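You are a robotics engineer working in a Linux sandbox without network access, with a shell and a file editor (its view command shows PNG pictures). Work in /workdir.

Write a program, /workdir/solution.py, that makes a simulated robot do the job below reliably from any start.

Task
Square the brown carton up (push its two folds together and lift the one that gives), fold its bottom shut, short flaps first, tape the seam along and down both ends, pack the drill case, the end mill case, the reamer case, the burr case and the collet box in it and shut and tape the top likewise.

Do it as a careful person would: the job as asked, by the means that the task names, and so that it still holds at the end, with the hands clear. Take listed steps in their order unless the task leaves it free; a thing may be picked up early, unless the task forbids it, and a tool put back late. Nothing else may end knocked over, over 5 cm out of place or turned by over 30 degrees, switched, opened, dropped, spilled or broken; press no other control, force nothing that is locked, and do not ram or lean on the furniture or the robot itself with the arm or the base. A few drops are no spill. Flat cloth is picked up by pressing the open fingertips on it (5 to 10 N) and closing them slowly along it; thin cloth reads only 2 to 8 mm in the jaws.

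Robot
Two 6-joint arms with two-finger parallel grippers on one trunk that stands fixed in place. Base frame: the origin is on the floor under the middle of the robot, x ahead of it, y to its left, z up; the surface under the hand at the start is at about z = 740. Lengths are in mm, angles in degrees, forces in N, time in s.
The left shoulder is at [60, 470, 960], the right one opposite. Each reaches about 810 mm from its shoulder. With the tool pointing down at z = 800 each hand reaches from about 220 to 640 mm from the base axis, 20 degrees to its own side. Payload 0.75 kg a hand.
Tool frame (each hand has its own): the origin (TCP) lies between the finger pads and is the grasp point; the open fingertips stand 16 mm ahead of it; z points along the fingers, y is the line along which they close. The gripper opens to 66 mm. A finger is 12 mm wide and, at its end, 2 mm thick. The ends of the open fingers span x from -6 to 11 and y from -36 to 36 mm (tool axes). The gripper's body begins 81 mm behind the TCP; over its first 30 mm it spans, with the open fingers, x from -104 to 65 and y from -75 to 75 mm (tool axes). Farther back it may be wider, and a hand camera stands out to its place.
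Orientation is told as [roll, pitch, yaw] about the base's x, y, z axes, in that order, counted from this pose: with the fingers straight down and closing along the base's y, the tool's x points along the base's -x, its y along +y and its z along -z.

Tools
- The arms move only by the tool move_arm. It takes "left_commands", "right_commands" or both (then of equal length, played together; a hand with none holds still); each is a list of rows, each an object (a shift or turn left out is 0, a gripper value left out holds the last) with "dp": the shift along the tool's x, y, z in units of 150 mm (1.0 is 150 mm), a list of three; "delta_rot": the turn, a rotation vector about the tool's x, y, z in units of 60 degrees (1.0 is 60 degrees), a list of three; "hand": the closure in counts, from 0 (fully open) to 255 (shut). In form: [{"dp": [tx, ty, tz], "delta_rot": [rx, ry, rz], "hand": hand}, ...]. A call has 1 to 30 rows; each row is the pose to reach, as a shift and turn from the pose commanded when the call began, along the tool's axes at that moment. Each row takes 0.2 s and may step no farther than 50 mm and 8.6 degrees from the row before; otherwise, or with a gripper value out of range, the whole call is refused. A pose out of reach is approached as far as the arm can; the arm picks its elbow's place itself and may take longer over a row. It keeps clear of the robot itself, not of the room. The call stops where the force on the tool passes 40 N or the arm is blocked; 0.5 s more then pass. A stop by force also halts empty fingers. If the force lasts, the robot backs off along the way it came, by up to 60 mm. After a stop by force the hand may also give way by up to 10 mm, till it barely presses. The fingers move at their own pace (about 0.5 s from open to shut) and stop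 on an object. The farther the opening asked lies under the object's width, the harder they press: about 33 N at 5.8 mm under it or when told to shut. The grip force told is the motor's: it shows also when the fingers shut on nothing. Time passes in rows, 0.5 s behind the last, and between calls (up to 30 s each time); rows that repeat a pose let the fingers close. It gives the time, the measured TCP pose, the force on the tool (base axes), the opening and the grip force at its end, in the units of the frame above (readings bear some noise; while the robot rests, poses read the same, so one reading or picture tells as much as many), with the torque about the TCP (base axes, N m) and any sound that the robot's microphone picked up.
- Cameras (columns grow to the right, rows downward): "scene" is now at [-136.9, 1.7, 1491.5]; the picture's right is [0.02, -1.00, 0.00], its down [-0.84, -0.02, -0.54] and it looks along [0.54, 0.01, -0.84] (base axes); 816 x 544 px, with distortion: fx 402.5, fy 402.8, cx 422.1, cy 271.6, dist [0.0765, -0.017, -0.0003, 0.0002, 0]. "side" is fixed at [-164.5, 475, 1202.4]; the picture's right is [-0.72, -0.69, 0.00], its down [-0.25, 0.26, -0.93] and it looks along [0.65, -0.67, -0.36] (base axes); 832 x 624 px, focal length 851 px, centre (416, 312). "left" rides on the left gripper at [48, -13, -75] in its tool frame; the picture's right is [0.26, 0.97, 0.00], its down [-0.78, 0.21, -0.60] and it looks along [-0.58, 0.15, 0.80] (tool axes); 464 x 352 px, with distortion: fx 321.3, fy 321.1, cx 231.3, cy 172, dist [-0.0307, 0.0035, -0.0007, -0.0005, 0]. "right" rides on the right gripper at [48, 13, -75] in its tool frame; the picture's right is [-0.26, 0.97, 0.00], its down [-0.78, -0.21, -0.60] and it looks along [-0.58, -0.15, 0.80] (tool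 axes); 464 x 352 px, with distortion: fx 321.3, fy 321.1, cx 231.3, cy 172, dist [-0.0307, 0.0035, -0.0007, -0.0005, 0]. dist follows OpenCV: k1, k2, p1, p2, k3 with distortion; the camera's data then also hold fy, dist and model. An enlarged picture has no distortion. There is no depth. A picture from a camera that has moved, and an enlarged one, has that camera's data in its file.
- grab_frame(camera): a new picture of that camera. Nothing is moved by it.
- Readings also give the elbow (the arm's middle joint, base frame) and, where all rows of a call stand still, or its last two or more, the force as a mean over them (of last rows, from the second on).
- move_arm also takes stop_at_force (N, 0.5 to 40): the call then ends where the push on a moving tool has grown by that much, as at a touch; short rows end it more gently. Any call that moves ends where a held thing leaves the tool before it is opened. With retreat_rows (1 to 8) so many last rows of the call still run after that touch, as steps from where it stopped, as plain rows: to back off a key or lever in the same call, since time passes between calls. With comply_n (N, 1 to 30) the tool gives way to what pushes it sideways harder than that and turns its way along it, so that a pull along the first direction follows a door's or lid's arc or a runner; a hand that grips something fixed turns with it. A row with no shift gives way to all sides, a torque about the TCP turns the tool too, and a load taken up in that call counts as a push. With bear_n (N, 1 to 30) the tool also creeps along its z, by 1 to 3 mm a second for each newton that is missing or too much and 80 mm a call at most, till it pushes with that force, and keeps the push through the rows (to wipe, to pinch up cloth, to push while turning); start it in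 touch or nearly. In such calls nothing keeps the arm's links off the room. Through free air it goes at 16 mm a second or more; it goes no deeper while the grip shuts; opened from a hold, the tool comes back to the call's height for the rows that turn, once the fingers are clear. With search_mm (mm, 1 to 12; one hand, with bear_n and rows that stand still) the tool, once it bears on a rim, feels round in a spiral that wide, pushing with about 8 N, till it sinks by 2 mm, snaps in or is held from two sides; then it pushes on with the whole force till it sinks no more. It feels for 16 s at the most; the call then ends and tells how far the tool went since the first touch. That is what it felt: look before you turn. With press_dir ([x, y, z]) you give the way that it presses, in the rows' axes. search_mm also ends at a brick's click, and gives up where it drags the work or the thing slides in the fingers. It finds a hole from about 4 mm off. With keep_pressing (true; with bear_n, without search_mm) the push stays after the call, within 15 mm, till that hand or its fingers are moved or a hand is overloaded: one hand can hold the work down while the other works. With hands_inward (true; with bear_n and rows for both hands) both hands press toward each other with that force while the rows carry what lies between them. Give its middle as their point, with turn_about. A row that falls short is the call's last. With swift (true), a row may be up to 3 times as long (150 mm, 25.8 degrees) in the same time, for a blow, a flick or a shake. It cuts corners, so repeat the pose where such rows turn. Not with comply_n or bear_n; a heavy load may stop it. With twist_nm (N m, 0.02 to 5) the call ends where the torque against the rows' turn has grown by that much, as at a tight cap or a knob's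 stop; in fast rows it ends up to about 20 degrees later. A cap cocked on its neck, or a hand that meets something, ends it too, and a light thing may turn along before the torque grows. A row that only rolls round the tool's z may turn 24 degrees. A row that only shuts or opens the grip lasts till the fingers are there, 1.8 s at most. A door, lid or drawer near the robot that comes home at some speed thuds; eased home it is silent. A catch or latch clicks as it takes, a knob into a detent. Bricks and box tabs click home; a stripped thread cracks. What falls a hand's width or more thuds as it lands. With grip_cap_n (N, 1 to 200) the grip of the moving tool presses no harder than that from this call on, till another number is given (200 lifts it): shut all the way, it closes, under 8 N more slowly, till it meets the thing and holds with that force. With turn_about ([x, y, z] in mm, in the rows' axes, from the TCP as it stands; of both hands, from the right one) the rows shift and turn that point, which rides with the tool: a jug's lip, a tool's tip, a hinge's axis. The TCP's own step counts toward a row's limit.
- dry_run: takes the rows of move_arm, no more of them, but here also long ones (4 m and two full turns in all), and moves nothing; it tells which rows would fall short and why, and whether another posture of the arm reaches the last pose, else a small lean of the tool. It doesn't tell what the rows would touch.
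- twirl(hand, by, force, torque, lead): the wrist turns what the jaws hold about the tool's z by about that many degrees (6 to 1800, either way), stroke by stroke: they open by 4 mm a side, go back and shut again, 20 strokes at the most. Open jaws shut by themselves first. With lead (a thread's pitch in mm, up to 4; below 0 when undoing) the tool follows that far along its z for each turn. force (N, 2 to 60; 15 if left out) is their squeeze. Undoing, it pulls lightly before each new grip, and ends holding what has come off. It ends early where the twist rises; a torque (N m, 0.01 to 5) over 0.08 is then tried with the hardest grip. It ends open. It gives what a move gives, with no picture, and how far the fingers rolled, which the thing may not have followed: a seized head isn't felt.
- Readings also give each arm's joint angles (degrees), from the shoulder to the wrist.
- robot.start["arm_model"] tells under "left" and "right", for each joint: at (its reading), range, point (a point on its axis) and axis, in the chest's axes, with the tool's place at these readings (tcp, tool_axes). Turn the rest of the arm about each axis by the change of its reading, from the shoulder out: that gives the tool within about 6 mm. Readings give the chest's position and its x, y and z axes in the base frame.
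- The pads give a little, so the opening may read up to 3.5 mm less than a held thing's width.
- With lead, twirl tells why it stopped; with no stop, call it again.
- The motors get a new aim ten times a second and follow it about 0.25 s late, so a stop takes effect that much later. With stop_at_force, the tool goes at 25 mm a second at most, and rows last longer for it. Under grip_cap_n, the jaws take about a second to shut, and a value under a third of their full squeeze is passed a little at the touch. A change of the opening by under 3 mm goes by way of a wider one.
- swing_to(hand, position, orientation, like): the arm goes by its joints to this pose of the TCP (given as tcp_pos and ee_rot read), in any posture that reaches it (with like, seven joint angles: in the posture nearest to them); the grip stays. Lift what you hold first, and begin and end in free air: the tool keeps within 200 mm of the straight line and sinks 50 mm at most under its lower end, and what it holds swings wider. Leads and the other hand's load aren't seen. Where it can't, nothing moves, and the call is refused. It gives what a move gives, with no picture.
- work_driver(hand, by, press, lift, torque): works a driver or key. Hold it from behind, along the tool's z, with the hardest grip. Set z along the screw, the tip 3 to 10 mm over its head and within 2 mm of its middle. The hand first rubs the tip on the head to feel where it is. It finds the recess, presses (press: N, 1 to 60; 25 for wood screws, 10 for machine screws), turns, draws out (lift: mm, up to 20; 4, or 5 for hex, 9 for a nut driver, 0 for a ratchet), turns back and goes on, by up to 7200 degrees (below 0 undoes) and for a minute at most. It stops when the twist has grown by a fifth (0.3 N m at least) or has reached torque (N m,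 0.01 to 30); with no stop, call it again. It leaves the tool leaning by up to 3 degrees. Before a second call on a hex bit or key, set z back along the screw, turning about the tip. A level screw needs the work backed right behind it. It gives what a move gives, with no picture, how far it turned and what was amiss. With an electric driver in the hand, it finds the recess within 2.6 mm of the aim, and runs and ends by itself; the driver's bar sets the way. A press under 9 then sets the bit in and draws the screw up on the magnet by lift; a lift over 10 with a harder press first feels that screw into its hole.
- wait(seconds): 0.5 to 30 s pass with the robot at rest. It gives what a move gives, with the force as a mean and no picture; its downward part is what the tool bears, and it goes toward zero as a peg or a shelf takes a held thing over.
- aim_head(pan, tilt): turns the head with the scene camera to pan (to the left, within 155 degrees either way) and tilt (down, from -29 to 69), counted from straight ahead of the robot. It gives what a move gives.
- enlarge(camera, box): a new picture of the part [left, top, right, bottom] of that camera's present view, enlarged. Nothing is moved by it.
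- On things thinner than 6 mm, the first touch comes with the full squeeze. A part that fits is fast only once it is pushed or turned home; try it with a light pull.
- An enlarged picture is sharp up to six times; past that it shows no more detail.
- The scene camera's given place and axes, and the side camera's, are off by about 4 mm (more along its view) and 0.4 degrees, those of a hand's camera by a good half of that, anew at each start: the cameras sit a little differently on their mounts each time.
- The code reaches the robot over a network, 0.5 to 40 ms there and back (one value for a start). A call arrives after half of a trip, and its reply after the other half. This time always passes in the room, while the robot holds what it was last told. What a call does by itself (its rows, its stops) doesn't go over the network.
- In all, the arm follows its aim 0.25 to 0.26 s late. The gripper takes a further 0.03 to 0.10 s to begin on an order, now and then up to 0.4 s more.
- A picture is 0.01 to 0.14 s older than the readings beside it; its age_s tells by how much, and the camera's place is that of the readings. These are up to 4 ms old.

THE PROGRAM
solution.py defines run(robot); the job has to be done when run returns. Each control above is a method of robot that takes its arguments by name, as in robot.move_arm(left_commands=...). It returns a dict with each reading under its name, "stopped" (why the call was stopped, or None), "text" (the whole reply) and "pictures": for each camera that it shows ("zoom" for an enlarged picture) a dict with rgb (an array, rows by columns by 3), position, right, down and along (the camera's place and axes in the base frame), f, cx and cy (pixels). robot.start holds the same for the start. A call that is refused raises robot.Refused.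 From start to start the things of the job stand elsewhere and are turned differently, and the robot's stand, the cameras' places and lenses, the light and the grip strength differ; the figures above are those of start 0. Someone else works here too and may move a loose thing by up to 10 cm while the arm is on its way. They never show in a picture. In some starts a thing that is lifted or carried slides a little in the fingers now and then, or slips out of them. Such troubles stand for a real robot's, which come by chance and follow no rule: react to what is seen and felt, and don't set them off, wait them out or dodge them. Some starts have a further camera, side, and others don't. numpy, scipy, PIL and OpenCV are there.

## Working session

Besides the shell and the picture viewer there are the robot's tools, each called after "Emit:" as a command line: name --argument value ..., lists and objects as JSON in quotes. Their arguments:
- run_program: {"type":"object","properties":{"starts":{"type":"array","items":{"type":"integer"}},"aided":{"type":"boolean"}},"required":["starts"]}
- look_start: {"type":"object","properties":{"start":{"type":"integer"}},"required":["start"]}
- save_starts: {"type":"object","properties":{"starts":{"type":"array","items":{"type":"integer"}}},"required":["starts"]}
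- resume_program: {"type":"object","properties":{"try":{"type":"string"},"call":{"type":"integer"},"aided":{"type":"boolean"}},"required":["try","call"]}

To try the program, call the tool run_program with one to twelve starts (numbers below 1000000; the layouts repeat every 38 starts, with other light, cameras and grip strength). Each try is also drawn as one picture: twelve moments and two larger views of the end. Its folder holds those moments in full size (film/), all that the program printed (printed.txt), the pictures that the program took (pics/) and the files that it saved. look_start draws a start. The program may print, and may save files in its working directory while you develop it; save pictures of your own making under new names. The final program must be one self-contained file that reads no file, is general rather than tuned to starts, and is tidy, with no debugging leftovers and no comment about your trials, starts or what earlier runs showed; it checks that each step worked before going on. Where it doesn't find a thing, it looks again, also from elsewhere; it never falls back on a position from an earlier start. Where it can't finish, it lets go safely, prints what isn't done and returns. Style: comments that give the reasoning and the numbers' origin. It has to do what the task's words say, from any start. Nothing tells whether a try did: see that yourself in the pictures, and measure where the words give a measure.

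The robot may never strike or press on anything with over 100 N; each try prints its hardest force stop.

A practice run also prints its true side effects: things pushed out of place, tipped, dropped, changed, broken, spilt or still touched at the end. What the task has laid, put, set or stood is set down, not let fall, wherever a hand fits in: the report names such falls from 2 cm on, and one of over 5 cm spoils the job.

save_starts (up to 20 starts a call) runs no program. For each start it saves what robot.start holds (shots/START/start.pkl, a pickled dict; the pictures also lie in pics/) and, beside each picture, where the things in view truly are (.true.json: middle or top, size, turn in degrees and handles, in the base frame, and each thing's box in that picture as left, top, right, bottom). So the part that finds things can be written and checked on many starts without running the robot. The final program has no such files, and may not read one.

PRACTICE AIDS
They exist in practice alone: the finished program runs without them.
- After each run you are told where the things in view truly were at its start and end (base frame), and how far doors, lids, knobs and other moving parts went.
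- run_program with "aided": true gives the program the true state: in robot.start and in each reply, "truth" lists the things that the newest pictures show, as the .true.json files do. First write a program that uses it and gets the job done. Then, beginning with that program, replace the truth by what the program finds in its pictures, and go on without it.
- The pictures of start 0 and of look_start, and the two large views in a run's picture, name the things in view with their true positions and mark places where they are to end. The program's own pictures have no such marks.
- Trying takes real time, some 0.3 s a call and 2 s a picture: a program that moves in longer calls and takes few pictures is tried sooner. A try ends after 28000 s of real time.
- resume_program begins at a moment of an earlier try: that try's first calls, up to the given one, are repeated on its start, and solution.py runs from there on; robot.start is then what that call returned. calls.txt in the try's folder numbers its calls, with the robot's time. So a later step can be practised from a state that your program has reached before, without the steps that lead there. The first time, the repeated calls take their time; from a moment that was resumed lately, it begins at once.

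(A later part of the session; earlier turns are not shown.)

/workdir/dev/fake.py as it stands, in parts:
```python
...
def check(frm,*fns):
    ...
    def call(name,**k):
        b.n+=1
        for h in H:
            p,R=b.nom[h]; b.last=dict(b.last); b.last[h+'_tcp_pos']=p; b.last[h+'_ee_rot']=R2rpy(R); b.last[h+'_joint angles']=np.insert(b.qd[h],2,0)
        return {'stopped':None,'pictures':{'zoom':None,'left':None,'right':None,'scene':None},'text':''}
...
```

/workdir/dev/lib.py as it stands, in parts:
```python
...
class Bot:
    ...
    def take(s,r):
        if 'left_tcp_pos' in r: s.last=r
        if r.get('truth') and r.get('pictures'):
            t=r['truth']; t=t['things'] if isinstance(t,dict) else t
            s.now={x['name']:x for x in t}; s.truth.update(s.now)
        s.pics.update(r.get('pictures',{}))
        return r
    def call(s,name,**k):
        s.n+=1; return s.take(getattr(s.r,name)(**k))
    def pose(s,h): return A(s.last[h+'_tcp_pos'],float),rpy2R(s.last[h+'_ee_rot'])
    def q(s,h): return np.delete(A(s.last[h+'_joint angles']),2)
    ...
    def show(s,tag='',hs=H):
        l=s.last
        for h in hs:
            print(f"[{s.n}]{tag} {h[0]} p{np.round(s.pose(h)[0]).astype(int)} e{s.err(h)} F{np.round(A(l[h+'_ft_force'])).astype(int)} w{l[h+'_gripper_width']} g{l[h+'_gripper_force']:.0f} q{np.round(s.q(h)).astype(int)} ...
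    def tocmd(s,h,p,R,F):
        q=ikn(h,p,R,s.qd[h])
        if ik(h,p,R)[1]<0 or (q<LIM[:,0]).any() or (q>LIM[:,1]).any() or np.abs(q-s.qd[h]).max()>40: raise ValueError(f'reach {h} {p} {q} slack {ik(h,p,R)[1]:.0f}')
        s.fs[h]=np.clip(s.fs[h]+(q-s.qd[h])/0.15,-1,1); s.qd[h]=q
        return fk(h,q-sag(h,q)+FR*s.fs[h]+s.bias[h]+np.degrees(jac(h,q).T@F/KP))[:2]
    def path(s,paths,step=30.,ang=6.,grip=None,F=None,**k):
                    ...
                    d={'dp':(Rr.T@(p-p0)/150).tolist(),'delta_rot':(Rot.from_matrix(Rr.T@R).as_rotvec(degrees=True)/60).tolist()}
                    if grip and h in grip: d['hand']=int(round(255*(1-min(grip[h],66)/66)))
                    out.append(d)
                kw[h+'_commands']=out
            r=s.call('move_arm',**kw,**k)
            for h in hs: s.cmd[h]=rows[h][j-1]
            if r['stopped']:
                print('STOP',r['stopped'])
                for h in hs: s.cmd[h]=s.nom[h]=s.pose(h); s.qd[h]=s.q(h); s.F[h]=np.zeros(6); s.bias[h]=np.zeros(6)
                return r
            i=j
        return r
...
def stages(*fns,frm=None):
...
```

```bash
cd /workdir; cat view/log.txt
```

```text
== t
[223.1  47.8 986.3] [-90.7   0.5  49.7]
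{'stopped': None, 'text': 'every row is in reach', 'every row is in reach': '', 'pictures': {}}
left hand would fall short: row 1 (row 1: joint 2 at its end (1 is at the shoulder); short by 1232.0 mm and 0.0 degrees; no clear posture reaches the last pose from here)
[39] l p[277  15 867] e[  44.3  -39.4 -120.9] F[ 0 -1 -4] w60.4 g0 q[ 75  22 118  71 -29  43] 
clock: 69.5
left_tcp_pos: [277.1, 15.3, 867.3]
left_ee_rot: [-54.9, -0.2, 49.1]
left_ft_force: [-0.4, -0.9, -3.6]
left_torque: [0.02, -0.06, 0.05]
left_gripper_width: 60.4
left_gripper_force: 0.1
left_joint angles: [75.0, 22.5, 0.0, 118.1, 71.0, -29.1, 42.6]
left_elbow: [103.0, 307.8, 1216.1]
right_tcp_pos: [503.0, -193.7, 889.0]
right_ee_rot: [0.9, -67.8, 111.5]
right_ft_force: [2.0, 0.8, -3.5]
right_torque: [-0.01, -0.05, -0.14]
right_gripper_width: 0.0
right_gripper_force: 20.9
right_joint angles: [11.6, 48.5, 0.0, 71.4, 65.4, 87.9, -121.2]
right_elbow: [318.7, -416.0, 1114.5]
left joints allow a turn about the tool's z of: [210.0, -130.0]
chest position: [-0.1, -0.1, 960.0]
chest axes: [[1.0, 0.0, 0.0], [0.0, 1.0, 0.0], [0.0, 0.0, 1.0]]
head pan, tilt: [12.9, 42.7]
[40] l p[274  12 869] e[  49.1  -37.7 -111.3] F[ 0 -1  3] w60.4 g0 q[ 78  27 122  51 -46  65] 
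[41] l p[273  12 868] e[  48.3  -37.8 -112.3] F[0 0 2] w0.0 g19 q[ 78  28 122  51 -46  65] 
[43] l p[288  14 872] e[  55.5  -40.4 -116.4] F[ 0  1 -2] w0.1 g20 q[ 69  22 104 146 -27 -35] 
[44] l p[233  54 977] e[  0.2  -0.7 -11. ] F[ 2 -5 -2] w0.1 g20 q[ 81   1 122 108 -34   5] 
clock: 76.7
left_tcp_pos: [233.0, 54.0, 977.2]
left_ee_rot: [-53.6, -0.8, 49.5]
left_ft_force: [1.6, -4.7, -1.5]
left_torque: [-0.08, 0.12, -0.09]
left_gripper_width: 0.1
left_gripper_force: 19.7
left_joint angles: [80.9, 1.0, 0.0, 121.9, 107.7, -33.6, 5.3]
left_elbow: [71.3, 405.9, 1260.2]
right_tcp_pos: [503.5, -193.7, 891.2]
right_ee_rot: [0.1, -67.7, 112.3]
right_ft_force: [2.3, 1.5, -2.9]
right_torque: [0.03, -0.07, -0.11]
right_gripper_width: 0.0
right_gripper_force: 21.0
right_joint angles: [11.6, 48.3, 0.0, 71.2, 65.4, 87.9, -121.2]
right_elbow: [320.9, -418.8, 1116.4]
chest position: [-0.1, -0.1, 960.0]
chest axes: [[1.0, 0.0, 0.0], [0.0, 1.0, 0.0], [0.0, 0.0, 1.0]]
head pan, tilt: [12.9, 42.7]
[45] l p[233  54 987] e[ 0.2 -0.8 -1. ] F[ 1 -2 -2] w0.1 g20 q[ 81   0 122 107 -33   6] 
SAVED t at call 45
```

```bash
cd /workdir; sed -n 23,36p runs/022_start34/calls.txt; python3 - <<'E'
s=open('dev/lib.py').read()
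s=s.replace("""        s.n+=1; return s.take(getattr(s.r,name)(**k))""","""        s.n+=1; r=s.take(getattr(s.r,name)(**k))
        if name in('move_arm','swing_to','wait'):
            odd=[l for l in r['text'].split('\\n') if not l.startswith(('clock','left_','right_','chest','head pan','left joints','right joints'))]
            if odd: print(f'[{s.n}] NOTE',' | '.join(odd)[:300],'stopped=',r['stopped'] and r['stopped'][:20])
        return r""")
s=s.replace("""                for h in hs: s.cmd[h]=s.nom[h]=s.pose(h); s.qd[h]=s.q(h); s.F[h]=np.zeros(6); s.bias[h]=np.zeros(6)""",
"""                for h in H:
                    s.nom[h]=s.pose(h); s.qd[h]=s.q(h); s.F[h]=np.zeros(6); s.bias[h]=np.zeros(6); s.fs[h]=np.zeros(6); s.cmd[h]=s.tocmd(h,*s.nom[h],s.F[h])""")
open('dev/lib.py','w').write(s)
E
cat > solution.py <<'E'
import sys; sys.path.insert(0,'/workdir/dev')
from job import *
def t(b): b.show()
run=stages(flip1,t,frm='square')
E
```

```text
23 43.6 s swing_to
24 44.3 s move_arm
25 48.3 s move_arm
26 50.1 s move_arm
27 50.8 s move_arm
28 53.8 s move_arm
29 60.6 s move_arm
30 62.3 s move_arm
31 62.4 s enlarge
32 64.1 s move_arm
33 64.2 s enlarge
34 67.0 s move_arm
35 67.8 s move_arm
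36 67.8 s enlarge
```

Emit:
resume_program --try "021_start34" --call 22 --aided true

```text
start 34: the program ran to its end; ended at 68 s after 14 calls; force stops 0; side effects: none; picture: runs/024_start34/film.png
truly, at the start (base frame, mm): brown carton middle [416.0, -64.0, 742.0], turned -77.0 degrees; drill case middle [472.0, 144.0, 751.0], turned -87.0 degrees; brown carton inside top [375.0, -74.0, 818.0], turned -77.0 degrees; end mill case middle [502.0, 323.0, 752.0], turned -127.0 degrees; reamer case middle [638.0, 231.0, 753.0], turned 14.0 degrees; burr case middle [320.0, 191.0, 750.0], turned -66.0 degrees; collet box middle [614.0, 320.0, 764.0], turned -37.0 degrees; brown carton left bottom flap middle [330.0, -58.0, 748.0], turned to 0.0 degrees (shut 90.0, open 0.0); brown carton front bottom flap middle [332.0, -84.0, 742.0], turned to 0.0 degrees (shut 90.0, open 0.0); brown carton back bottom flap middle [366.0, -230.0, 751.0], turned to 0.0 degrees (shut 90.0, open 0.0); brown carton left wall middle [411.0, -40.0, 748.0], turned to 2.0 degrees (shut 90.0, open 0.0); brown carton back wall middle [450.0, -210.0, 751.0], turned to 178.0 degrees (shut 90.0, open 0.0); brown carton left top flap middle [491.0, -21.0, 748.0], turned to 0.0 degrees (shut 90.0, open 0.0); brown carton front top flap middle [500.0, -45.0, 742.0], turned to 0.0 degrees (shut 90.0, open 0.0); brown carton back top flap middle [534.0, -191.0, 751.0], turned to 0.0 degrees (shut 90.0, open 0.0)
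truly, at the end (base frame, mm): brown carton middle [329.0, -139.0, 864.0], turned -41.0 degrees; drill case middle [472.0, 144.0, 751.0], turned -87.0 degrees; brown carton inside top [379.0, -81.0, 906.0], turned -41.0 degrees; end mill case middle [502.0, 323.0, 752.0], turned -127.0 degrees; reamer case middle [638.0, 231.0, 753.0], turned 14.0 degrees; burr case middle [320.0, 191.0, 750.0], turned -66.0 degrees; collet box middle [614.0, 320.0, 764.0], turned -37.0 degrees; brown carton left wall middle [307.0, -19.0, 864.0], turned to 84.7 degrees (shut 90.0, open 0.0); brown carton right wall middle [461.0, -153.0, 864.0], turned to 84.7 degrees (shut 90.0, open 0.0); brown carton right bottom flap middle [461.0, -153.0, 946.0], turned to 0.0 degrees (shut 90.0, open 0.0); brown carton left top flap middle [307.0, -19.0, 782.0], turned to 0.0 degrees (shut 90.0, open 0.0); brown carton left bottom flap middle [307.0, -19.0, 946.0], turned to 0.0 degrees (shut 90.0, open 0.0); brown carton right top flap middle [461.0, -153.0, 782.0], turned to -0.0 degrees (shut 90.0, open 0.0); brown carton back wall middle [440.0, -32.0, 864.0], turned to 95.3 degrees (shut 90.0, open 0.0); brown carton front top flap middle [329.0, -139.0, 778.0], turned to 0.6 degrees (shut 90.0, open 0.0); brown carton back bottom flap middle [440.0, -32.0, 950.0], turned to 0.0 degrees (shut 90.0, open 0.0)
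truly, parts that move: brown carton left bottom flap turns from 90 (shut) to 0 (open) degrees: 0 at the start, 0 to 0 on the way, 0 at the end; brown carton front bottom flap turns from 90 (shut) to 0 (open) degrees: 0 at the start, 0 to 0.1 on the way, 0.1 at the end; brown carton back bottom flap turns from 90 (shut) to 0 (open) degrees: 0 at the start, 0 to 0 on the way, 0 at the end; brown carton left wall turns from 90 (shut) to 0 (open) degrees: 2 at the start, 2 to 93 on the way, 84.7 at the end; brown carton back wall turns from 90 (shut) to 0 (open) degrees: 178 at the start, 87 to 178 on the way, 95.3 at the end; brown carton left top flap turns from 90 (shut) to 0 (open) degrees: 0 at the start, 0 to 0 on the way, 0 at the end; brown carton front top flap turns from 90 (shut) to 0 (open) degrees: 0 at the start, 0 to 0.6 on the way, 0.6 at the end; brown carton back top flap turns from 90 (shut) to 0 (open) degrees: 0 at the start, 0 to 0 on the way, 0 at the end
```

```bash
cd /workdir; cat view/log.txt; tail -n 5 runs/024*/calls.txt
```

```text
== flip1
   swing left direct -323 [-323.   22.] [ 24.  15. 112.  60.  50. -16.] [ 29.  24. 106. -91. -56.  56.]
[25] l p[409  92 938] e[-2.   2.1 -4.4] F[ 2 -1 -4] w60.4 g0 q[ 29  24 107 -91 -56  56] 
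[25] r p[ 401 -286  942] e[ 0.9  0.3 -0.8] F[-4  1  2] w0.0 g21 q[   0   14  123   76   73 -135] 
[27] l p[410  45 822] e[ 1.1  0.1 -1.1] F[-3  4  3] w60.4 g0 q[ 34  43 100 -77 -53  39] 
[27] r p[ 402 -242  820] e[ 0.5 -0.7 -2.7] F[-3  0  1] w0.0 g22 q[   7   35  121   88   67 -154] 
[28] l p[411  20 823] e[ 2.3 -0.   0.5] F[-1 13  2] w60.4 g0 q[ 37  45  96 -76 -51  41] 
[28] r p[ 406 -217  824] e[ 4.4 -1.4  0.7] F[ -2 -11   2] w0.0 g21 q[  11   35  120   92   65 -153] 
[30] l p[295  -9 906] e[ 1.4 -0.4  1.1] F[-6  9  4] w60.5 g0 q[ 77  35 117  40 -68  73] 
[30] r p[ 469 -165  914] e[-0.6 -0.5  2.6] F[ 0 -7  1] w0.0 g22 q[  16   41   80   67   84 -122] 
   T [335.0, -149.0, 915.0] -42.0 89 btf=0 bw=87.3 ftf=0.6 lbf=0 ltf=0 lw=92.7 rbf=0 rtf=-0 rw=92.7 
[32] l p[295  -9 864] e[ 1.3 -0.8  1.5] F[-8 10  4] w60.5 g1 q[ 77  43 115  39 -73  76] 
[32] r p[ 469 -164  869] e[-1.   0.4  1.4] F[ 4 -7  0] w0.0 g22 q[  16   47   80   68   83 -126] 
   T [336.0, -149.0, 871.0] -42.0 88 btf=0 bw=87 ftf=0.6 lbf=0 ltf=0 lw=93 rbf=0 rtf=-0 rw=93 
[35] NOTE left hand out of reach, approached as far as the arm can: row 1 (row 1: the arm would meet the robot's body; short by 21.0 mm and 0.0 degrees) stopped= None
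   T [329.0, -139.0, 864.0] -41.0 90 bbf=0 bw=95.3 ftf=0.6 lbf=0 ltf=0 lw=84.7 rbf=0 rtf=-0 rw=84.7 
SAVED flip1 at call 36
== t
[36] l p[270  13 858] e[  45.1  -36.2 -122.3] F[ 1 -4 -5] w60.1 g0 q[ 80  41 121  42 -76  78] 
[36] r p[ 502 -193  887] e[-36.3  29.9 -99. ] F[ 1  0 -4] w0.0 g21 q[  12   49   71   66   88 -121] 
SAVED t at call 36
32 64.2 s move_arm
33 64.2 s enlarge
34 67.1 s move_arm
35 67.9 s move_arm
36 67.9 s enlarge
```

```bash
cd /workdir; ls; ls dev view | head -80; cat solution.py; cat dev/kin.py
```

```text
dev
pics
runs
shots
solution.py
start0
tools
view
dev:
__pycache__
fake.py
job.py
kin.py
lib.py
ortho.py
q.sh
sheet.py

view:
all0.png
all1.png
drag.pkl
flip1.pkl
g.pkl
id172.pkl
id226.pkl
log.txt
s.png
shorts.pkl
square.pkl
t.pkl
import sys; sys.path.insert(0,'/workdir/dev')
from job import *
def t(b): b.show()
run=stages(flip1,t,frm='square')
import numpy as np
from scipy.spatial.transform import Rotation as Rot
A=np.array
def rot(axis,deg):
    a=A(axis,float); return Rot.from_rotvec(a/np.linalg.norm(a)*np.radians(deg)).as_matrix()
X,Y,Z=np.eye(3)
R0=np.diag([-1.,1,-1])
def rpy2R(r): return Rot.from_euler('xyz',r,degrees=True).as_matrix()@R0
def R2rpy(R): return Rot.from_matrix(R@R0.T).as_euler('xyz',degrees=True)
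def unit(v): v=A(v,float); return v/np.linalg.norm(v)
def frame(z,x=None,y=None):
    z=unit(z)
    if x is not None:
        x=unit(A(x,float)-z*np.dot(x,z)); y=np.cross(z,x)
    else:
        y=unit(A(y,float)-z*np.dot(y,z)); x=np.cross(y,z)
    return np.column_stack([x,y,z])
SH={'left':A([60,470,960.]),'right':A([60,-470,960.])}
LIM=A([[-175,175],[-104,70],[2,178],[-175,175],[-105,126],[-175,175.]])
def fk(h,q):
    s=1 if h=='right' else -1
    R=rot(Z,s*q[0])@rot(Y,q[1]); e=SH[h]+R@A([60,0,300.])
    R=R@rot(Y,q[2]); w=e+R@A([0,0,300.])
    R=R@rot(Z,s*q[3])@rot(Y,q[4])@rot(Z,s*q[5])
    return w+R[:,2]*200,R,e,w
def ik(h,p,R):
    """both wrist branches; returns list of q, and reach slack"""
    s=1 if h=='right' else -1
    w=p-R[:,2]*200-SH[h]
    a=np.degrees(np.arctan2(w[1],w[0])); r=np.hypot(w[0],w[1]); d=np.linalg.norm(w)
    L1,L2=np.hypot(60,300),300
    slack=L1+L2-d
    c=np.clip((d*d-L1*L1-L2*L2)/(2*L1*L2),-1,1); el=np.arccos(c)
    sh=np.arctan2(r,w[2])-np.arctan2(L2*np.sin(el),L1+L2*np.cos(el))
    q1=np.degrees(sh)-11.31; q2=np.degrees(el)+11.31
    M=(rot(Z,a)@rot(Y,q1+q2)).T@R
    b=np.degrees(np.arccos(np.clip(M[2,2],-1,1))); r1=np.degrees(np.arctan2(M[1,2],M[0,2])); r2=np.degrees(np.arctan2(M[2,1],-M[2,0]))
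    wr=lambda x:(x+180)%360-180
    return [A([s*a,q1,q2,s*r1,b,s*r2]),A([s*a,q1,q2,s*wr(r1+180),-b,s*wr(r2+180)])],slack
def rays(pic,uv):
    import cv2
    uv=A(uv,float).reshape(-1,1,2)
    K=A([[pic['f'],0,pic['cx']],[0,pic.get('fy',pic['f']),pic['cy']],[0,0,1]])
    n=cv2.undistortPoints(uv,K,A(pic.get('dist',np.zeros(5)),float)).reshape(-1,2)
    return n[:,:1]*A(pic['right'])+n[:,1:]*A(pic['down'])+A(pic['along'])
def onz(pic,uv,z):
    d=rays(pic,uv); o=A(pic['position']); return o+d*((z-o[2])/d[:,2:])
def proj(pic,P):
    P=A(P,float).reshape(-1,3)-A(pic['position'])
    zz=P@A(pic['along']); x=P@A(pic['right'])/zz; y=P@A(pic['down'])/zz
    k1,k2,p1,p2,k3=pic.get('dist',np.zeros(5)); r2=x*x+y*y; g=1+k1*r2+k2*r2*r2+k3*r2**3
    xd=x*g+2*p1*x*y+p2*(r2+2*x*x); yd=y*g+p1*(r2+2*y*y)+2*p2*x*y
    return np.column_stack([pic['f']*xd+pic['cx'],pic.get('fy',pic['f'])*yd+pic['cy']])
def loadpic(path):
    import json
    from PIL import Image
    p=json.load(open(path.replace('.png','.json'))); p['rgb']=A(Image.open(path).convert('RGB')); return p
def jac(h,q):
    s=1 if h=='right' else -1
    p,R,e,w=fk(h,q); R1=rot(Z,s*q[0]); R3=R1@rot(Y,q[1]+q[2]); R4=R3@rot(Z,s*q[3])
    ax=[s*Z,R1[:,1],R1[:,1],s*R3[:,2],R4[:,1],s*R[:,2]]; pt=[SH[h],SH[h],e,w,w,w]
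    return np.column_stack([np.r_[np.cross(a,(p-o)/1000),a] for a,o in zip(ax,pt)])
def ikn(h,p,R,q):
    qs,sl=ik(h,p,R); return min(qs,key=lambda x:np.abs(x-q).sum())
```

```bash
cd /workdir; cat dev/lib.py; cat dev/job.py; cat dev/fake.py; cat dev/q.sh dev/sheet.py
```

```text
from kin import *
import time,pickle,os
np.set_printoptions(precision=1,suppress=True,linewidth=200)
H=('left','right'); L_,R_=H
KP=A([78,265,227,45,80,20]); FR=A([.12,.45,.38,.17,.1,.1])
def sag(h,q):
    s=lambda x:np.sin(np.radians(x)); J=jac(h,q)
    return A([0,.15+1.05*s(q[1]+11.3)+.45*s(q[1]+q[2])-J[2,4],-.35+.8*s(q[1]+q[2]),-3.5*J[2,3],-1*J[2,4],0])
class Bot:
    def __init__(s,robot):
        s.r=robot; s.last=robot.start; s.n=0; s.truth={}; s.now={}; s.pics={}; s.mem={}
        s.take(robot.start)
        s.nom={h:s.pose(h) for h in H}; s.cmd=dict(s.nom); s.qd={h:s.q(h) for h in H}
        s.bias={h:np.zeros(6) for h in H}; s.fs={h:np.zeros(6) for h in H}; s.F={h:np.zeros(6) for h in H}
        s.cmd={h:s.tocmd(h,*s.nom[h],s.F[h]) for h in H}
    def save(s,name):
        pickle.dump({k:v for k,v in s.__dict__.items() if k!='r'},open(f'/workdir/view/{name}.pkl','wb')); print('SAVED',name,'at call',s.n)
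    def load(s,name): s.__dict__.update(pickle.load(open(f'/workdir/view/{name}.pkl','rb')))
    def take(s,r):
        if 'left_tcp_pos' in r: s.last=r
        if r.get('truth') and r.get('pictures'):
            t=r['truth']; t=t['things'] if isinstance(t,dict) else t
            s.now={x['name']:x for x in t}; s.truth.update(s.now)
        s.pics.update(r.get('pictures',{}))
        return r
    def call(s,name,**k):
        s.n+=1; r=s.take(getattr(s.r,name)(**k))
        if name in('move_arm','swing_to','wait'):
            odd=[l for l in r['text'].split('\n') if not l.startswith(('clock','left_','right_','chest','head pan','left joints','right joints'))]
            if odd: print(f'[{s.n}] NOTE',' | '.join(odd)[:300],'stopped=',r['stopped'] and r['stopped'][:20])
        return r
    def pose(s,h): return A(s.last[h+'_tcp_pos'],float),rpy2R(s.last[h+'_ee_rot'])
    def q(s,h): return np.delete(A(s.last[h+'_joint angles']),2)
    def err(s,h): return s.pose(h)[0]-s.nom[h][0]
    def show(s,tag='',hs=H):
        l=s.last
        for h in hs:
            print(f"[{s.n}]{tag} {h[0]} p{np.round(s.pose(h)[0]).astype(int)} e{s.err(h)} F{np.round(A(l[h+'_ft_force'])).astype(int)} w{l[h+'_gripper_width']} g{l[h+'_gripper_force']:.0f} q{np.round(s.q(h)).astype(int)}", l.get('sound',''))
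    def tocmd(s,h,p,R,F):
        q=ikn(h,p,R,s.qd[h])
        if ik(h,p,R)[1]<0 or (q<LIM[:,0]).any() or (q>LIM[:,1]).any() or np.abs(q-s.qd[h]).max()>40: raise ValueError(f'reach {h} {p} {q} slack {ik(h,p,R)[1]:.0f}')
        s.fs[h]=np.clip(s.fs[h]+(q-s.qd[h])/0.15,-1,1); s.qd[h]=q
        return fk(h,q-sag(h,q)+FR*s.fs[h]+s.bias[h]+np.degrees(jac(h,q).T@F/KP))[:2]
    def path(s,paths,step=30.,ang=6.,grip=None,F=None,**k):
        hs=list(paths); n=len(paths[hs[0]]); rows={h:[] for h in hs}; cur={h:s.nom[h] for h in hs}; cf={h:s.F[h] for h in hs}
        for i in range(n):
            m=1; nf={}
            for h in hs:
                w=paths[h][i]; p,R=w[:2]; nf[h]=cf[h] if len(w)<3 else np.r_[w[2],np.zeros(6)][:6]
                if F and h in F: nf[h]=np.r_[F[h],np.zeros(6)][:6]
                m=max(m,np.linalg.norm(p-cur[h][0])/step,np.degrees(Rot.from_matrix(cur[h][1].T@R).magnitude())/ang,np.linalg.norm((nf[h]-cf[h])[:3])/1.5)
            m=int(np.ceil(m-1e-6))
            for h in hs:
                p,R=paths[h][i][:2]; rv=Rot.from_matrix(cur[h][1].T@R).as_rotvec()
                rows[h]+=[s.tocmd(h,cur[h][0]+(p-cur[h][0])*j/m,cur[h][1]@Rot.from_rotvec(rv*j/m).as_matrix(),cf[h]+(nf[h]-cf[h])*j/m) for j in range(1,m+1)]
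                cur[h]=(A(p,float),R); cf[h]=nf[h]
        s.nom.update(cur); s.F.update(cf)
        N=len(rows[hs[0]]); i=0
        while i<N:
            j=min(N,i+30); kw={}
            for h in hs:
                for jj in range(i,j):
                    if Rot.from_matrix(s.cmd[h][1].T@rows[h][jj][1]).magnitude()>2.9: j=jj;break
            for h in hs:
                p0,Rr=s.cmd[h]; out=[]
                for p,R in rows[h][i:j]:
                    d={'dp':(Rr.T@(p-p0)/150).tolist(),'delta_rot':(Rot.from_matrix(Rr.T@R).as_rotvec(degrees=True)/60).tolist()}
                    if grip and h in grip: d['hand']=int(round(255*(1-min(grip[h],66)/66)))
                    out.append(d)
                kw[h+'_commands']=out
            r=s.call('move_arm',**kw,**k)
            for h in hs: s.cmd[h]=rows[h][j-1]
            if r['stopped']:
                print('STOP',r['stopped'])
                for h in H:
                    s.nom[h]=s.pose(h); s.qd[h]=s.q(h); s.F[h]=np.zeros(6); s.bias[h]=np.zeros(6); s.fs[h]=np.zeros(6); s.cmd[h]=s.tocmd(h,*s.nom[h],s.F[h])
                return r
            i=j
        return r
    def trace(s,h,poses,q):
        """joint margin (deg) along poses from q; <0 = infeasible"""
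        cur=fk(h,q)[:2]; worst=99
        for w in poses:
            p,R=w[:2]; rv=Rot.from_matrix(cur[1].T@R).as_rotvec(); m=int(max(np.linalg.norm(p-cur[0])/25,np.degrees(np.linalg.norm(rv))/5))+1
            for j in range(1,m+1):
                pp=cur[0]+(p-cur[0])*j/m; RR=cur[1]@Rot.from_rotvec(rv*j/m).as_matrix(); q2=ikn(h,pp,RR,q)
                worst=min(worst,ik(h,pp,RR)[1],(q2-LIM[:,0]).min(),(LIM[:,1]-q2).min(),30-np.abs(q2-q).max()); q=q2
            cur=(p,R)
        return worst
    def enter(s,h,poses,w=None):
        """go to poses[0] in the wrist posture in which the rest can follow"""
        p,R=poses[0][:2]; direct=s.trace(h,poses,s.qd[h])
        qs=ik(h,p,R)[0]; sc_=[s.trace(h,poses,q) for q in qs]; q=qs[int(np.argmax(sc_))]
        if direct<min(10,max(sc_)-3):
            print('   swing',h,'direct %.0f'%direct,np.round(sc_),np.round(s.qd[h]),np.round(q))
            if max(sc_)<0: raise ValueError('no posture')
            s.swing(h,q)
        return s.go(h,p,R,w=w,F=0*Z)
    def swing(s,h,q):
        p,R=fk(h,q)[:2]; s.qd[h]=q; s.nom[h]=(p,R); s.F[h]=np.zeros(6); s.bias[h]=np.zeros(6)
        r=s.call('swing_to',hand=h,position=p.tolist(),orientation=R2rpy(R).tolist(),like=np.insert(q,2,0).tolist())
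        s.cmd[h]=(p,R)
        if r['stopped']: print('STOP',r['stopped'])
    def learn(s,*hs):
        for h in hs: s.bias[h]=s.bias[h]+ikn(h,*s.nom[h],s.q(h))-ikn(h,*s.pose(h),s.q(h))
    def go(s,h,p=None,R=None,w=None,fix=0,F=None,**k):
        p=s.nom[h][0] if p is None else A(p,float); R=s.nom[h][1] if R is None else R
        r=s.path({h:[(p,R)]},grip=None if w is None else {h:w},F=None if F is None else {h:F},**k)
        for _ in range(fix):
            s.learn(h); r=s.path({h:[(p,R)]})
        return r
    def go2(s,l,r,wl=None,wr=None,fix=0,**k):
        g={h:w for h,w in zip(H,(wl,wr)) if w is not None}
        P={'left':[l],'right':[r]}
        o=s.path(P,grip=g,**k)
        for _ in range(fix):
            s.learn(*H); o=s.path(P)
        return o
    def by(s,h,d,**k): return s.go(h,s.nom[h][0]+A(d,float),**k)
    def grip(s,h,w,**k): return s.path({h:[s.nom[h]]*2},grip={h:w},**k)
    def grab(s,c): return s.call('grab_frame',camera=c)['pictures'][c]
    def zoom(s,c,P,size):
        pic=s.pics[c]; uv=proj(pic,P)[0]; hh,ww=pic['rgb'].shape[:2]
        w=min(ww,size/((A(P)-pic['position'])@pic['along'])*pic['f']); hgt=w*hh/ww
        l=np.clip(uv[0]-w/2,0,ww-w); t=np.clip(uv[1]-hgt/2,0,hh-hgt)
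        return s.call('enlarge',camera=c,box=[int(l),int(t),int(l+w),int(t+hgt)])['pictures']['zoom']
    def angles(s):
        o={k.replace('brown carton ',''):v['now'] for k,v in s.now.items() if 'now' in v}
        c=s.now.get('brown carton',{}); g=s.now.get('blue tape gun')
        print('   T',c.get('centre'),c.get('yaw'),c.get('tilt'),' '.join(''.join(w[0] for w in k.split())+'=%g'%v for k,v in sorted(o.items())), ('G',g['centre'],g['yaw'],g['tilt']) if g and g['centre'][2]>770 else '')
def tilt(d,deg,flip=False):
    """tool leaning so that the tips point along horizontal d; big camera mount on top"""
    z=unit(d)*np.sin(np.radians(deg))-Z*np.cos(np.radians(deg))
    x=-(unit(d)*np.cos(np.radians(deg))+Z*np.sin(np.radians(deg)))
    return frame(z,x=-x if flip else x)
def tip(P,R,off=(0,0,16)): return (A(P,float)-R@A(off,float),R)
def cs(d): return np.cos(np.radians(d))
def sn(d): return np.sin(np.radians(d))
def dev(fn):
    def run(robot):
        import contextlib,traceback
        with open('/workdir/view/log.txt','w') as f, contextlib.redirect_stdout(f):
            try: fn(Bot(robot))
            except Exception: traceback.print_exc(file=f)
    return run
def az(d): return A([cs(d),sn(d),0.])
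def sc(d,t,s=1): return tilt(d,t)@rot(Z,90*s)
def boxpose(b):
    """true frame: centre of the four walls, columns b (long), a (bottom->top), n ; wall angle"""
    T={k.replace('brown carton','').strip():v for k,v in b.now.items() if k.startswith('brown')}
    th=[T[k]['now'] for k in ('left wall','right wall') if k in T]+[180-T[k]['now'] for k in ('back wall',) if k in T]
    th=th[0] if th else 90; d=A([cs(th),0,sn(th)]); e=A([-sn(th),0,cs(th)])
    W={'front':-75*d-2*Z,'back':75*d+2*Z,'left':-100*X+2*e,'right':100*X-2*e}; P=[];Q=[]
    for k,v in T.items():
        w=k.split()
        if k=='': P.append(W['front']);Q.append(v['centre'])
        elif w[-1]=='wall': P.append(W[w[0]]);Q.append(v['centre'])
        elif w[-1]=='flap': P.append(W[w[0]]+Y*(48 if w[0] in('front','back') else 45)*(1 if w[1]=='top' else -1));Q.append(v['pivot'])
    P=A(P,float);Q=A(Q,float); R=Rot.align_vectors(Q-Q.mean(0),P-P.mean(0))[0].as_matrix()
    return Q.mean(0)-R@P.mean(0),R,th
def stages(*fns,frm=None):
    def run(robot):
        import contextlib,traceback
        with open('/workdir/view/log.txt','w') as f, contextlib.redirect_stdout(f):
            try:
                if frm: b=Bot.__new__(Bot); b.r=robot; b.load(frm)
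                else: b=Bot(robot)
                for fn in fns: print('==',fn.__name__); fn(b); b.save(fn.__name__)
            except Exception: traceback.print_exc(file=f)
    return run
def azof(v): return np.degrees(np.arctan2(v[1],v[0]))
from lib import *
HOME=A([385,-85,740.]); PSI=140
def V(b,size=600,z=850): b.zoom('scene',A([385,-85,z]),size); b.angles()
def drag(b):
    m,B,_=boxpose(b); m[2]=752; R=rot(Z,azof(B[:,0])+90)@R0
    b.go(R_,*tip(m+60*Z,R),w=66); b.go(R_,*tip(m+15*Z,R),fix=1); b.go(R_,*tip(m,R),F=-5*Z,step=5)
    b.go(R_,*tip(A([400,-175,752.]),R0),step=6,ang=2); b.by(R_,60*Z,F=0*Z); V(b)
def square(b):
    m,B,_=boxpose(b); bb=unit(B[:,0]*[1,1,0]); m[2]=740; c=m-75*bb
    L=c-100*bb; M=c+100*bb; Rr=c+250*bb
    RL=sc(bb,40,-1); RR=sc(-bb,35)
    b.go2(tip(L-10*bb+80*Z,RL),tip(Rr+12*bb+80*Z,RR),wl=0,wr=0)
    b.go2(tip(L-10*bb+20*Z,RL),tip(Rr+12*bb+20*Z,RR),fix=1)
    b.go2(tip(L-10*bb+1*Z,RL),tip(Rr+12*bb+8*Z,RR),step=5)
    b.go(R_,*tip(Rr-10*bb+8*Z,RR),step=5)
    L=L-10*bb; M=M-10*bb
    def arc(ph,f,left=True,rad=0):
        u=bb*cs(ph)+Z*sn(ph); P=M+3.5*Z+150*u; d=unit(P-L)
        r=tip(P,sc(-bb,np.interp(ph,[0,90,135],[35,42,28])))+(-f*d-rad*u,)
        return (tip(L+1*Z,sc(bb,40+ph/15,-1))+(f*.8*(d@bb)*bb-3*Z,),r) if left else r
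    for pts in ([(2,6),(3,12),(5,14),(10,14)],[(20,12),(35,8),(50,6),(65,5),(80,4),(95,3)]):
        w=[arc(*p) for p in pts]; b.path({L_:[x[0] for x in w],R_:[x[1] for x in w]},step=8)
    b.path({R_:[arc(98,0,False,8)]})
    b.path({L_:[(b.nom[L_][0]+d,b.nom[L_][1],0*Z) for d in (-30*bb+15*Z,-150*bb+165*Z)]})
    b.path({R_:[arc(p,0,False,np.interp(p,[98,130],[8,1])) for p in np.linspace(98,137,6)]},step=10); V(b)
    b.path({R_:[arc(p,0,False,1) for p in np.linspace(137,100,6)]+[arc(p,0,False,-2) for p in (90,80,70)]},step=10); V(b)
    b.by(R_,50*bb+30*Z,F=0*Z); V(b)
def hold(m,B,jaw,pitch,f,gap=0):
    """both hands on the short walls' middles; B: carton axes, first column towards the right hand"""
    t=-B[:,0]; z=-t*cs(pitch)+np.cross(jaw,t)*sn(pitch)
    a=azof(t); RR=tilt(az(90+(a-90)*.45),68)
    return tip(m+(103+gap)*t,frame(z,y=jaw))+(-f*t,),tip(m-(103+gap)*t,RR)+(f*t,)
def both(b,ws,**k): return b.path({L_:[w[0] for w in ws],R_:[w[1] for w in ws]},**k)
def enter2(b,ws,wl=None,wr=None):
    b.enter(L_,[w[0] for w in ws],wl); b.enter(R_,[w[1] for w in ws],wr)
def flip1(b):
    m,B,th=boxpose(b); y0=azof(-B[:,0]); B0=np.column_stack([-Y,X,Z])
    def at(m,yaw,ph,f,gap=0):
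        B=rot(Z,yaw-90)@rot(Y,ph)@B0; return hold(m,B,B[:,1],-22*cs(ph),f,gap)
    top=HOME+165*Z
    pre=[at(m+120*Z,y0,0,0,70),at(m,y0,0,0,25)]
    turn=[at(m+(top-m)*k,y0,ph,10) for k,ph in ((.3,5),(.6,15),(1,45))]+[at(top,y0+(PSI-y0)*k,45+45*k,10) for k in (.25,.5,.75,1)]
    enter2(b,pre+turn,60,0); b.show()
    both(b,pre); b.learn(*H); both(b,pre[1:]); b.show()
    both(b,[at(m,y0,0,0,0),at(m,y0,0,10)],step=8); b.show()
    both(b,turn,step=12,ang=4); b.show(); V(b)
    both(b,[at(HOME+122*Z,PSI,90,10)],step=8); b.show(); V(b)
    both(b,[at(HOME+122*Z,PSI,90,0,g) for g in (3,30)],step=8); both(b,[at(HOME+240*Z,PSI,90,0,90)]); V(b)
def standing(b):
    """middle of the rim, t along the seam (towards the left hand), s across (towards the right hand), e along the short walls"""
    m,B,th=boxpose(b); t=unit(B[:,0]*[1,1,0]); e=unit((B@A([cs(th),0,sn(th)]))*[1,1,0])
    if t@az(PSI)<0: t=-t
    s=np.cross(Z,t); e=e*np.sign(e@s); print('   box',m,'t %.1f'%azof(t),'th',th,'up',B[:,1])
    return m+48*Z,t,s,e
def shorts(b):
    c,t,s,e=standing(b); n=np.cross(e,Z)
    def at(ph,gap=0,r=48):
        o=[]
        for sg in (1,-1):
            i=-sg*unit(n+(t-n)*np.clip(ph/70,0,1)); P=c-3*Z+sg*100*t+r*(Z*cs(ph)+i*sn(ph))+(4+gap)*(-i*cs(ph)+Z*sn(ph))
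            d=-t if sg>0 else az(azof(t)-np.interp(ph,[0,100],[30,5]))
            o.append(tip(P,sc(d,np.interp(ph,[0,90,140],[55,35,18]),1 if sg<0 else -1))+(0*Z,))
        return o
    pre=[at(0,90,70),at(0,20)]; ws=[at(p) for p in range(0,151,15)]
    enter2(b,pre+ws,0,0); both(b,pre); b.learn(*H); both(b,pre[1:]); b.show(); V(b)
    for i,j in ((0,4),(4,7),(7,9),(9,10)): both(b,ws[i:j],step=8); b.show(); V(b)
    both(b,ws[5:9][::-1]+[at(60,20),at(30,50,90)],step=12); V(b)
"""kinematic stand-in for the robot: checks reach of a dev script offline"""
import sys,pickle; sys.path.insert(0,'/workdir/dev')
import job
from lib import *
def check(frm,*fns):
    b=Bot.__new__(Bot); b.load(frm)
    def call(name,**k):
        b.n+=1
        for h in H:
            p,R=b.nom[h]; b.last=dict(b.last); b.last[h+'_tcp_pos']=p; b.last[h+'_ee_rot']=R2rpy(R); b.last[h+'_joint angles']=np.insert(b.qd[h],2,0)
        return {'stopped':None,'pictures':{'zoom':None,'left':None,'right':None,'scene':None},'text':''}
    b.call=call; b.angles=lambda:None
    for f in fns:
        if isinstance(f,tuple): job.boxpose=lambda b,f=f:f
        else: print('==',f.__name__); f(b)
    return b
def up(z=863,th=79,sg=-1): return (job.HOME+(z-740)*Z,np.column_stack([-az(job.PSI),sg*Z,np.cross(-az(job.PSI),sg*Z)]),th)
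cd /workdir; python3 dev/sheet.py last "$@"
import sys,glob,os
from PIL import Image,ImageDraw
# usage: sheet.py run [cols] [width] [glob]
run=sys.argv[1]
if run=='last': run=sorted(glob.glob('/workdir/runs/*'),key=lambda s:int(os.path.basename(s).split('_')[0]))[-1]
elif not os.path.isdir(run): run=glob.glob(f'/workdir/runs/{run}*')[0]
cols=int(sys.argv[2]) if len(sys.argv)>2 else 3; w=int(sys.argv[3]) if len(sys.argv)>3 else 520
pats=sys.argv[4:] or ['*']
fs=sorted({f for p in pats for f in glob.glob(run+'/pics/'+p+'.png') if not os.path.basename(f).startswith('000')},key=lambda f:int(os.path.basename(f).split('_')[0]))
h=w*3//4; W=Image.new('RGB',(cols*w,max(1,-(-len(fs)//cols))*h))
for k,f in enumerate(fs):
    im=Image.open(f).convert('RGB'); sc=min(w/im.width,h/im.height); im=im.resize((int(im.width*sc),int(im.height*sc)),Image.LANCZOS)
    ImageDraw.Draw(im).text((3,3),os.path.basename(f)[:-4],fill=(255,255,0)); W.paste(im,((k%cols)*w,(k//cols)*h))
W.save('/workdir/view/s.png'); print(run,len(fs))
```

```bash
cd /workdir; ls tools; ls runs; ls runs/024*/ runs/024*/pics; cat shots/34/pics/000_scene.true.json | head -c 3500
```

```text
003_start0
004_start0
005_start3
006_start0
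007_start3
008_start7
009_start7
010_start16
010_start7
011_start7
012_start7
013_start7
014_start7
015_start0
016_start34
017_start34
018_start34
019_start34
020_start34
021_start34
022_start34
023_start34
024_start34
runs/024_start34/:
calls.txt
film
film.png
pics
printed.txt
solution.py

runs/024_start34/pics:
030_zoom.json
030_zoom.png
042_zoom.json
042_zoom.png
044_zoom.json
044_zoom.png
048_zoom.json
048_zoom.png
{"time_s": 0.0, "things": [{"name": "brown carton", "centre": [416.0, -64.0, 742.0], "size": [200.0, 96.0, 4.0], "yaw": -77.0, "tilt": 0, "foot_top_z": [740.0, 743.0]}, {"name": "drill case", "centre": [472.0, 144.0, 751.0], "size": [110.0, 45.0, 22.0], "yaw": -87.0, "tilt": 0, "foot_top_z": [740.0, 762.0], "box": [406, 312, 449, 334]}, {"name": "brown carton inside", "top": [375.0, -74.0, 818.0], "size": [188.0, 138.0], "yaw": -77.0}, {"name": "end mill case", "centre": [502.0, 323.0, 752.0], "size": [105.0, 40.0, 24.0], "yaw": -127.0, "tilt": 0, "foot_top_z": [740.0, 764.0], "box": [353, 289, 385, 321]}, {"name": "reamer case", "centre": [638.0, 231.0, 753.0], "size": [120.0, 26.0, 26.0], "yaw": 14.0, "tilt": 0, "foot_top_z": [740.0, 766.0], "box": [407, 261, 416, 293]}, {"name": "burr case", "centre": [320.0, 191.0, 750.0], "size": [85.0, 36.0, 20.0], "yaw": -66.0, "tilt": 0, "foot_top_z": [740.0, 760.0], "box": [377, 356, 414, 379]}, {"name": "collet box", "centre": [614.0, 320.0, 764.0], "size": [45.0, 45.0, 48.0], "yaw": -37.0, "tilt": 0, "foot_top_z": [740.0, 788.0], "box": [371, 262, 392, 287]}, {"name": "brown carton left bottom flap", "centre": [330.0, -58.0, 748.0], "handles": [[307.0, -88.0, 749.0]], "moves": "turns", "axis": [0.23, -0.97, 0.03], "pivot": [368.0, -50.0, 748.0], "now": 0.0, "shut_open": [90.0, 0.0], "box": [467, 369, 534, 402]},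 {"name": "brown carton front bottom flap", "centre": [332.0, -84.0, 742.0], "handles": [[296.0, -59.0, 742.0]], "moves": "turns", "axis": [-0.23, 0.97, 0.0], "pivot": [369.0, -75.0, 742.0], "now": 0.0, "shut_open": [90.0, 0.0], "box": [467, 373, 556, 405]}, {"name": "brown carton back bottom flap", "centre": [366.0, -230.0, 751.0], "handles": [[344.0, -268.0, 751.0]], "moves": "turns", "axis": [0.23, -0.97, 0.0], "pivot": [403.0, -221.0, 751.0], "now": 0.0, "shut_open": [90.0, 0.0], "box": [530, 371, 627, 404]}, {"name": "brown carton left wall", "centre": [411.0, -40.0, 748.0], "moves": "turns", "axis": [-0.97, -0.23, 0.0], "pivot": [428.0, -113.0, 749.0], "now": 2.0, "shut_open": [90.0, 0.0], "box": [462, 339, 527, 372]}, {"name": "brown carton back wall", "centre": [450.0, -210.0, 751.0], "moves": "turns", "axis": [-0.97, -0.23, 0.0], "pivot": [473.0, -308.0, 749.0], "now": 178.0, "shut_open": [90.0, 0.0], "box": [519, 337, 614, 373]}, {"name": "brown carton left top flap", "centre": [491.0, -21.0, 748.0], "handles": [[520.0, -14.0, 748.0]], "moves": "turns", "axis": [-0.23, 0.97, -0.03], "pivot": [454.0, -30.0, 748.0], "now": 0.0, "shut_open": [90.0, 0.0], "box": [461, 317, 519, 341]}, {"name": "brown carton front top flap", "centre": [500.0, -45.0, 742.0], "handles": [[529.0, -38.0, 742.0]], "moves": "turns", "axis": [0.23, -0.97, 0.0], "pivot": [463.0, -53.0, 742.0], "now": 0.0, "shut_open": [90.0, 0.0], "box": [460, 317, 521, 339]}, {"name": "brown carton back top flap", "centre": [534.0, -191.0, 751.0], "handles": [[563.0, -184.0, 751.0]], "moves": "turns", "axis": [-0.23, 0.97, 0.0], "pivot": [497.0, -199.0, 751.0], "now": 0.0, "shut_open": [90.0, 0.0], "box": [515, 315, 597, 339]}]}
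```

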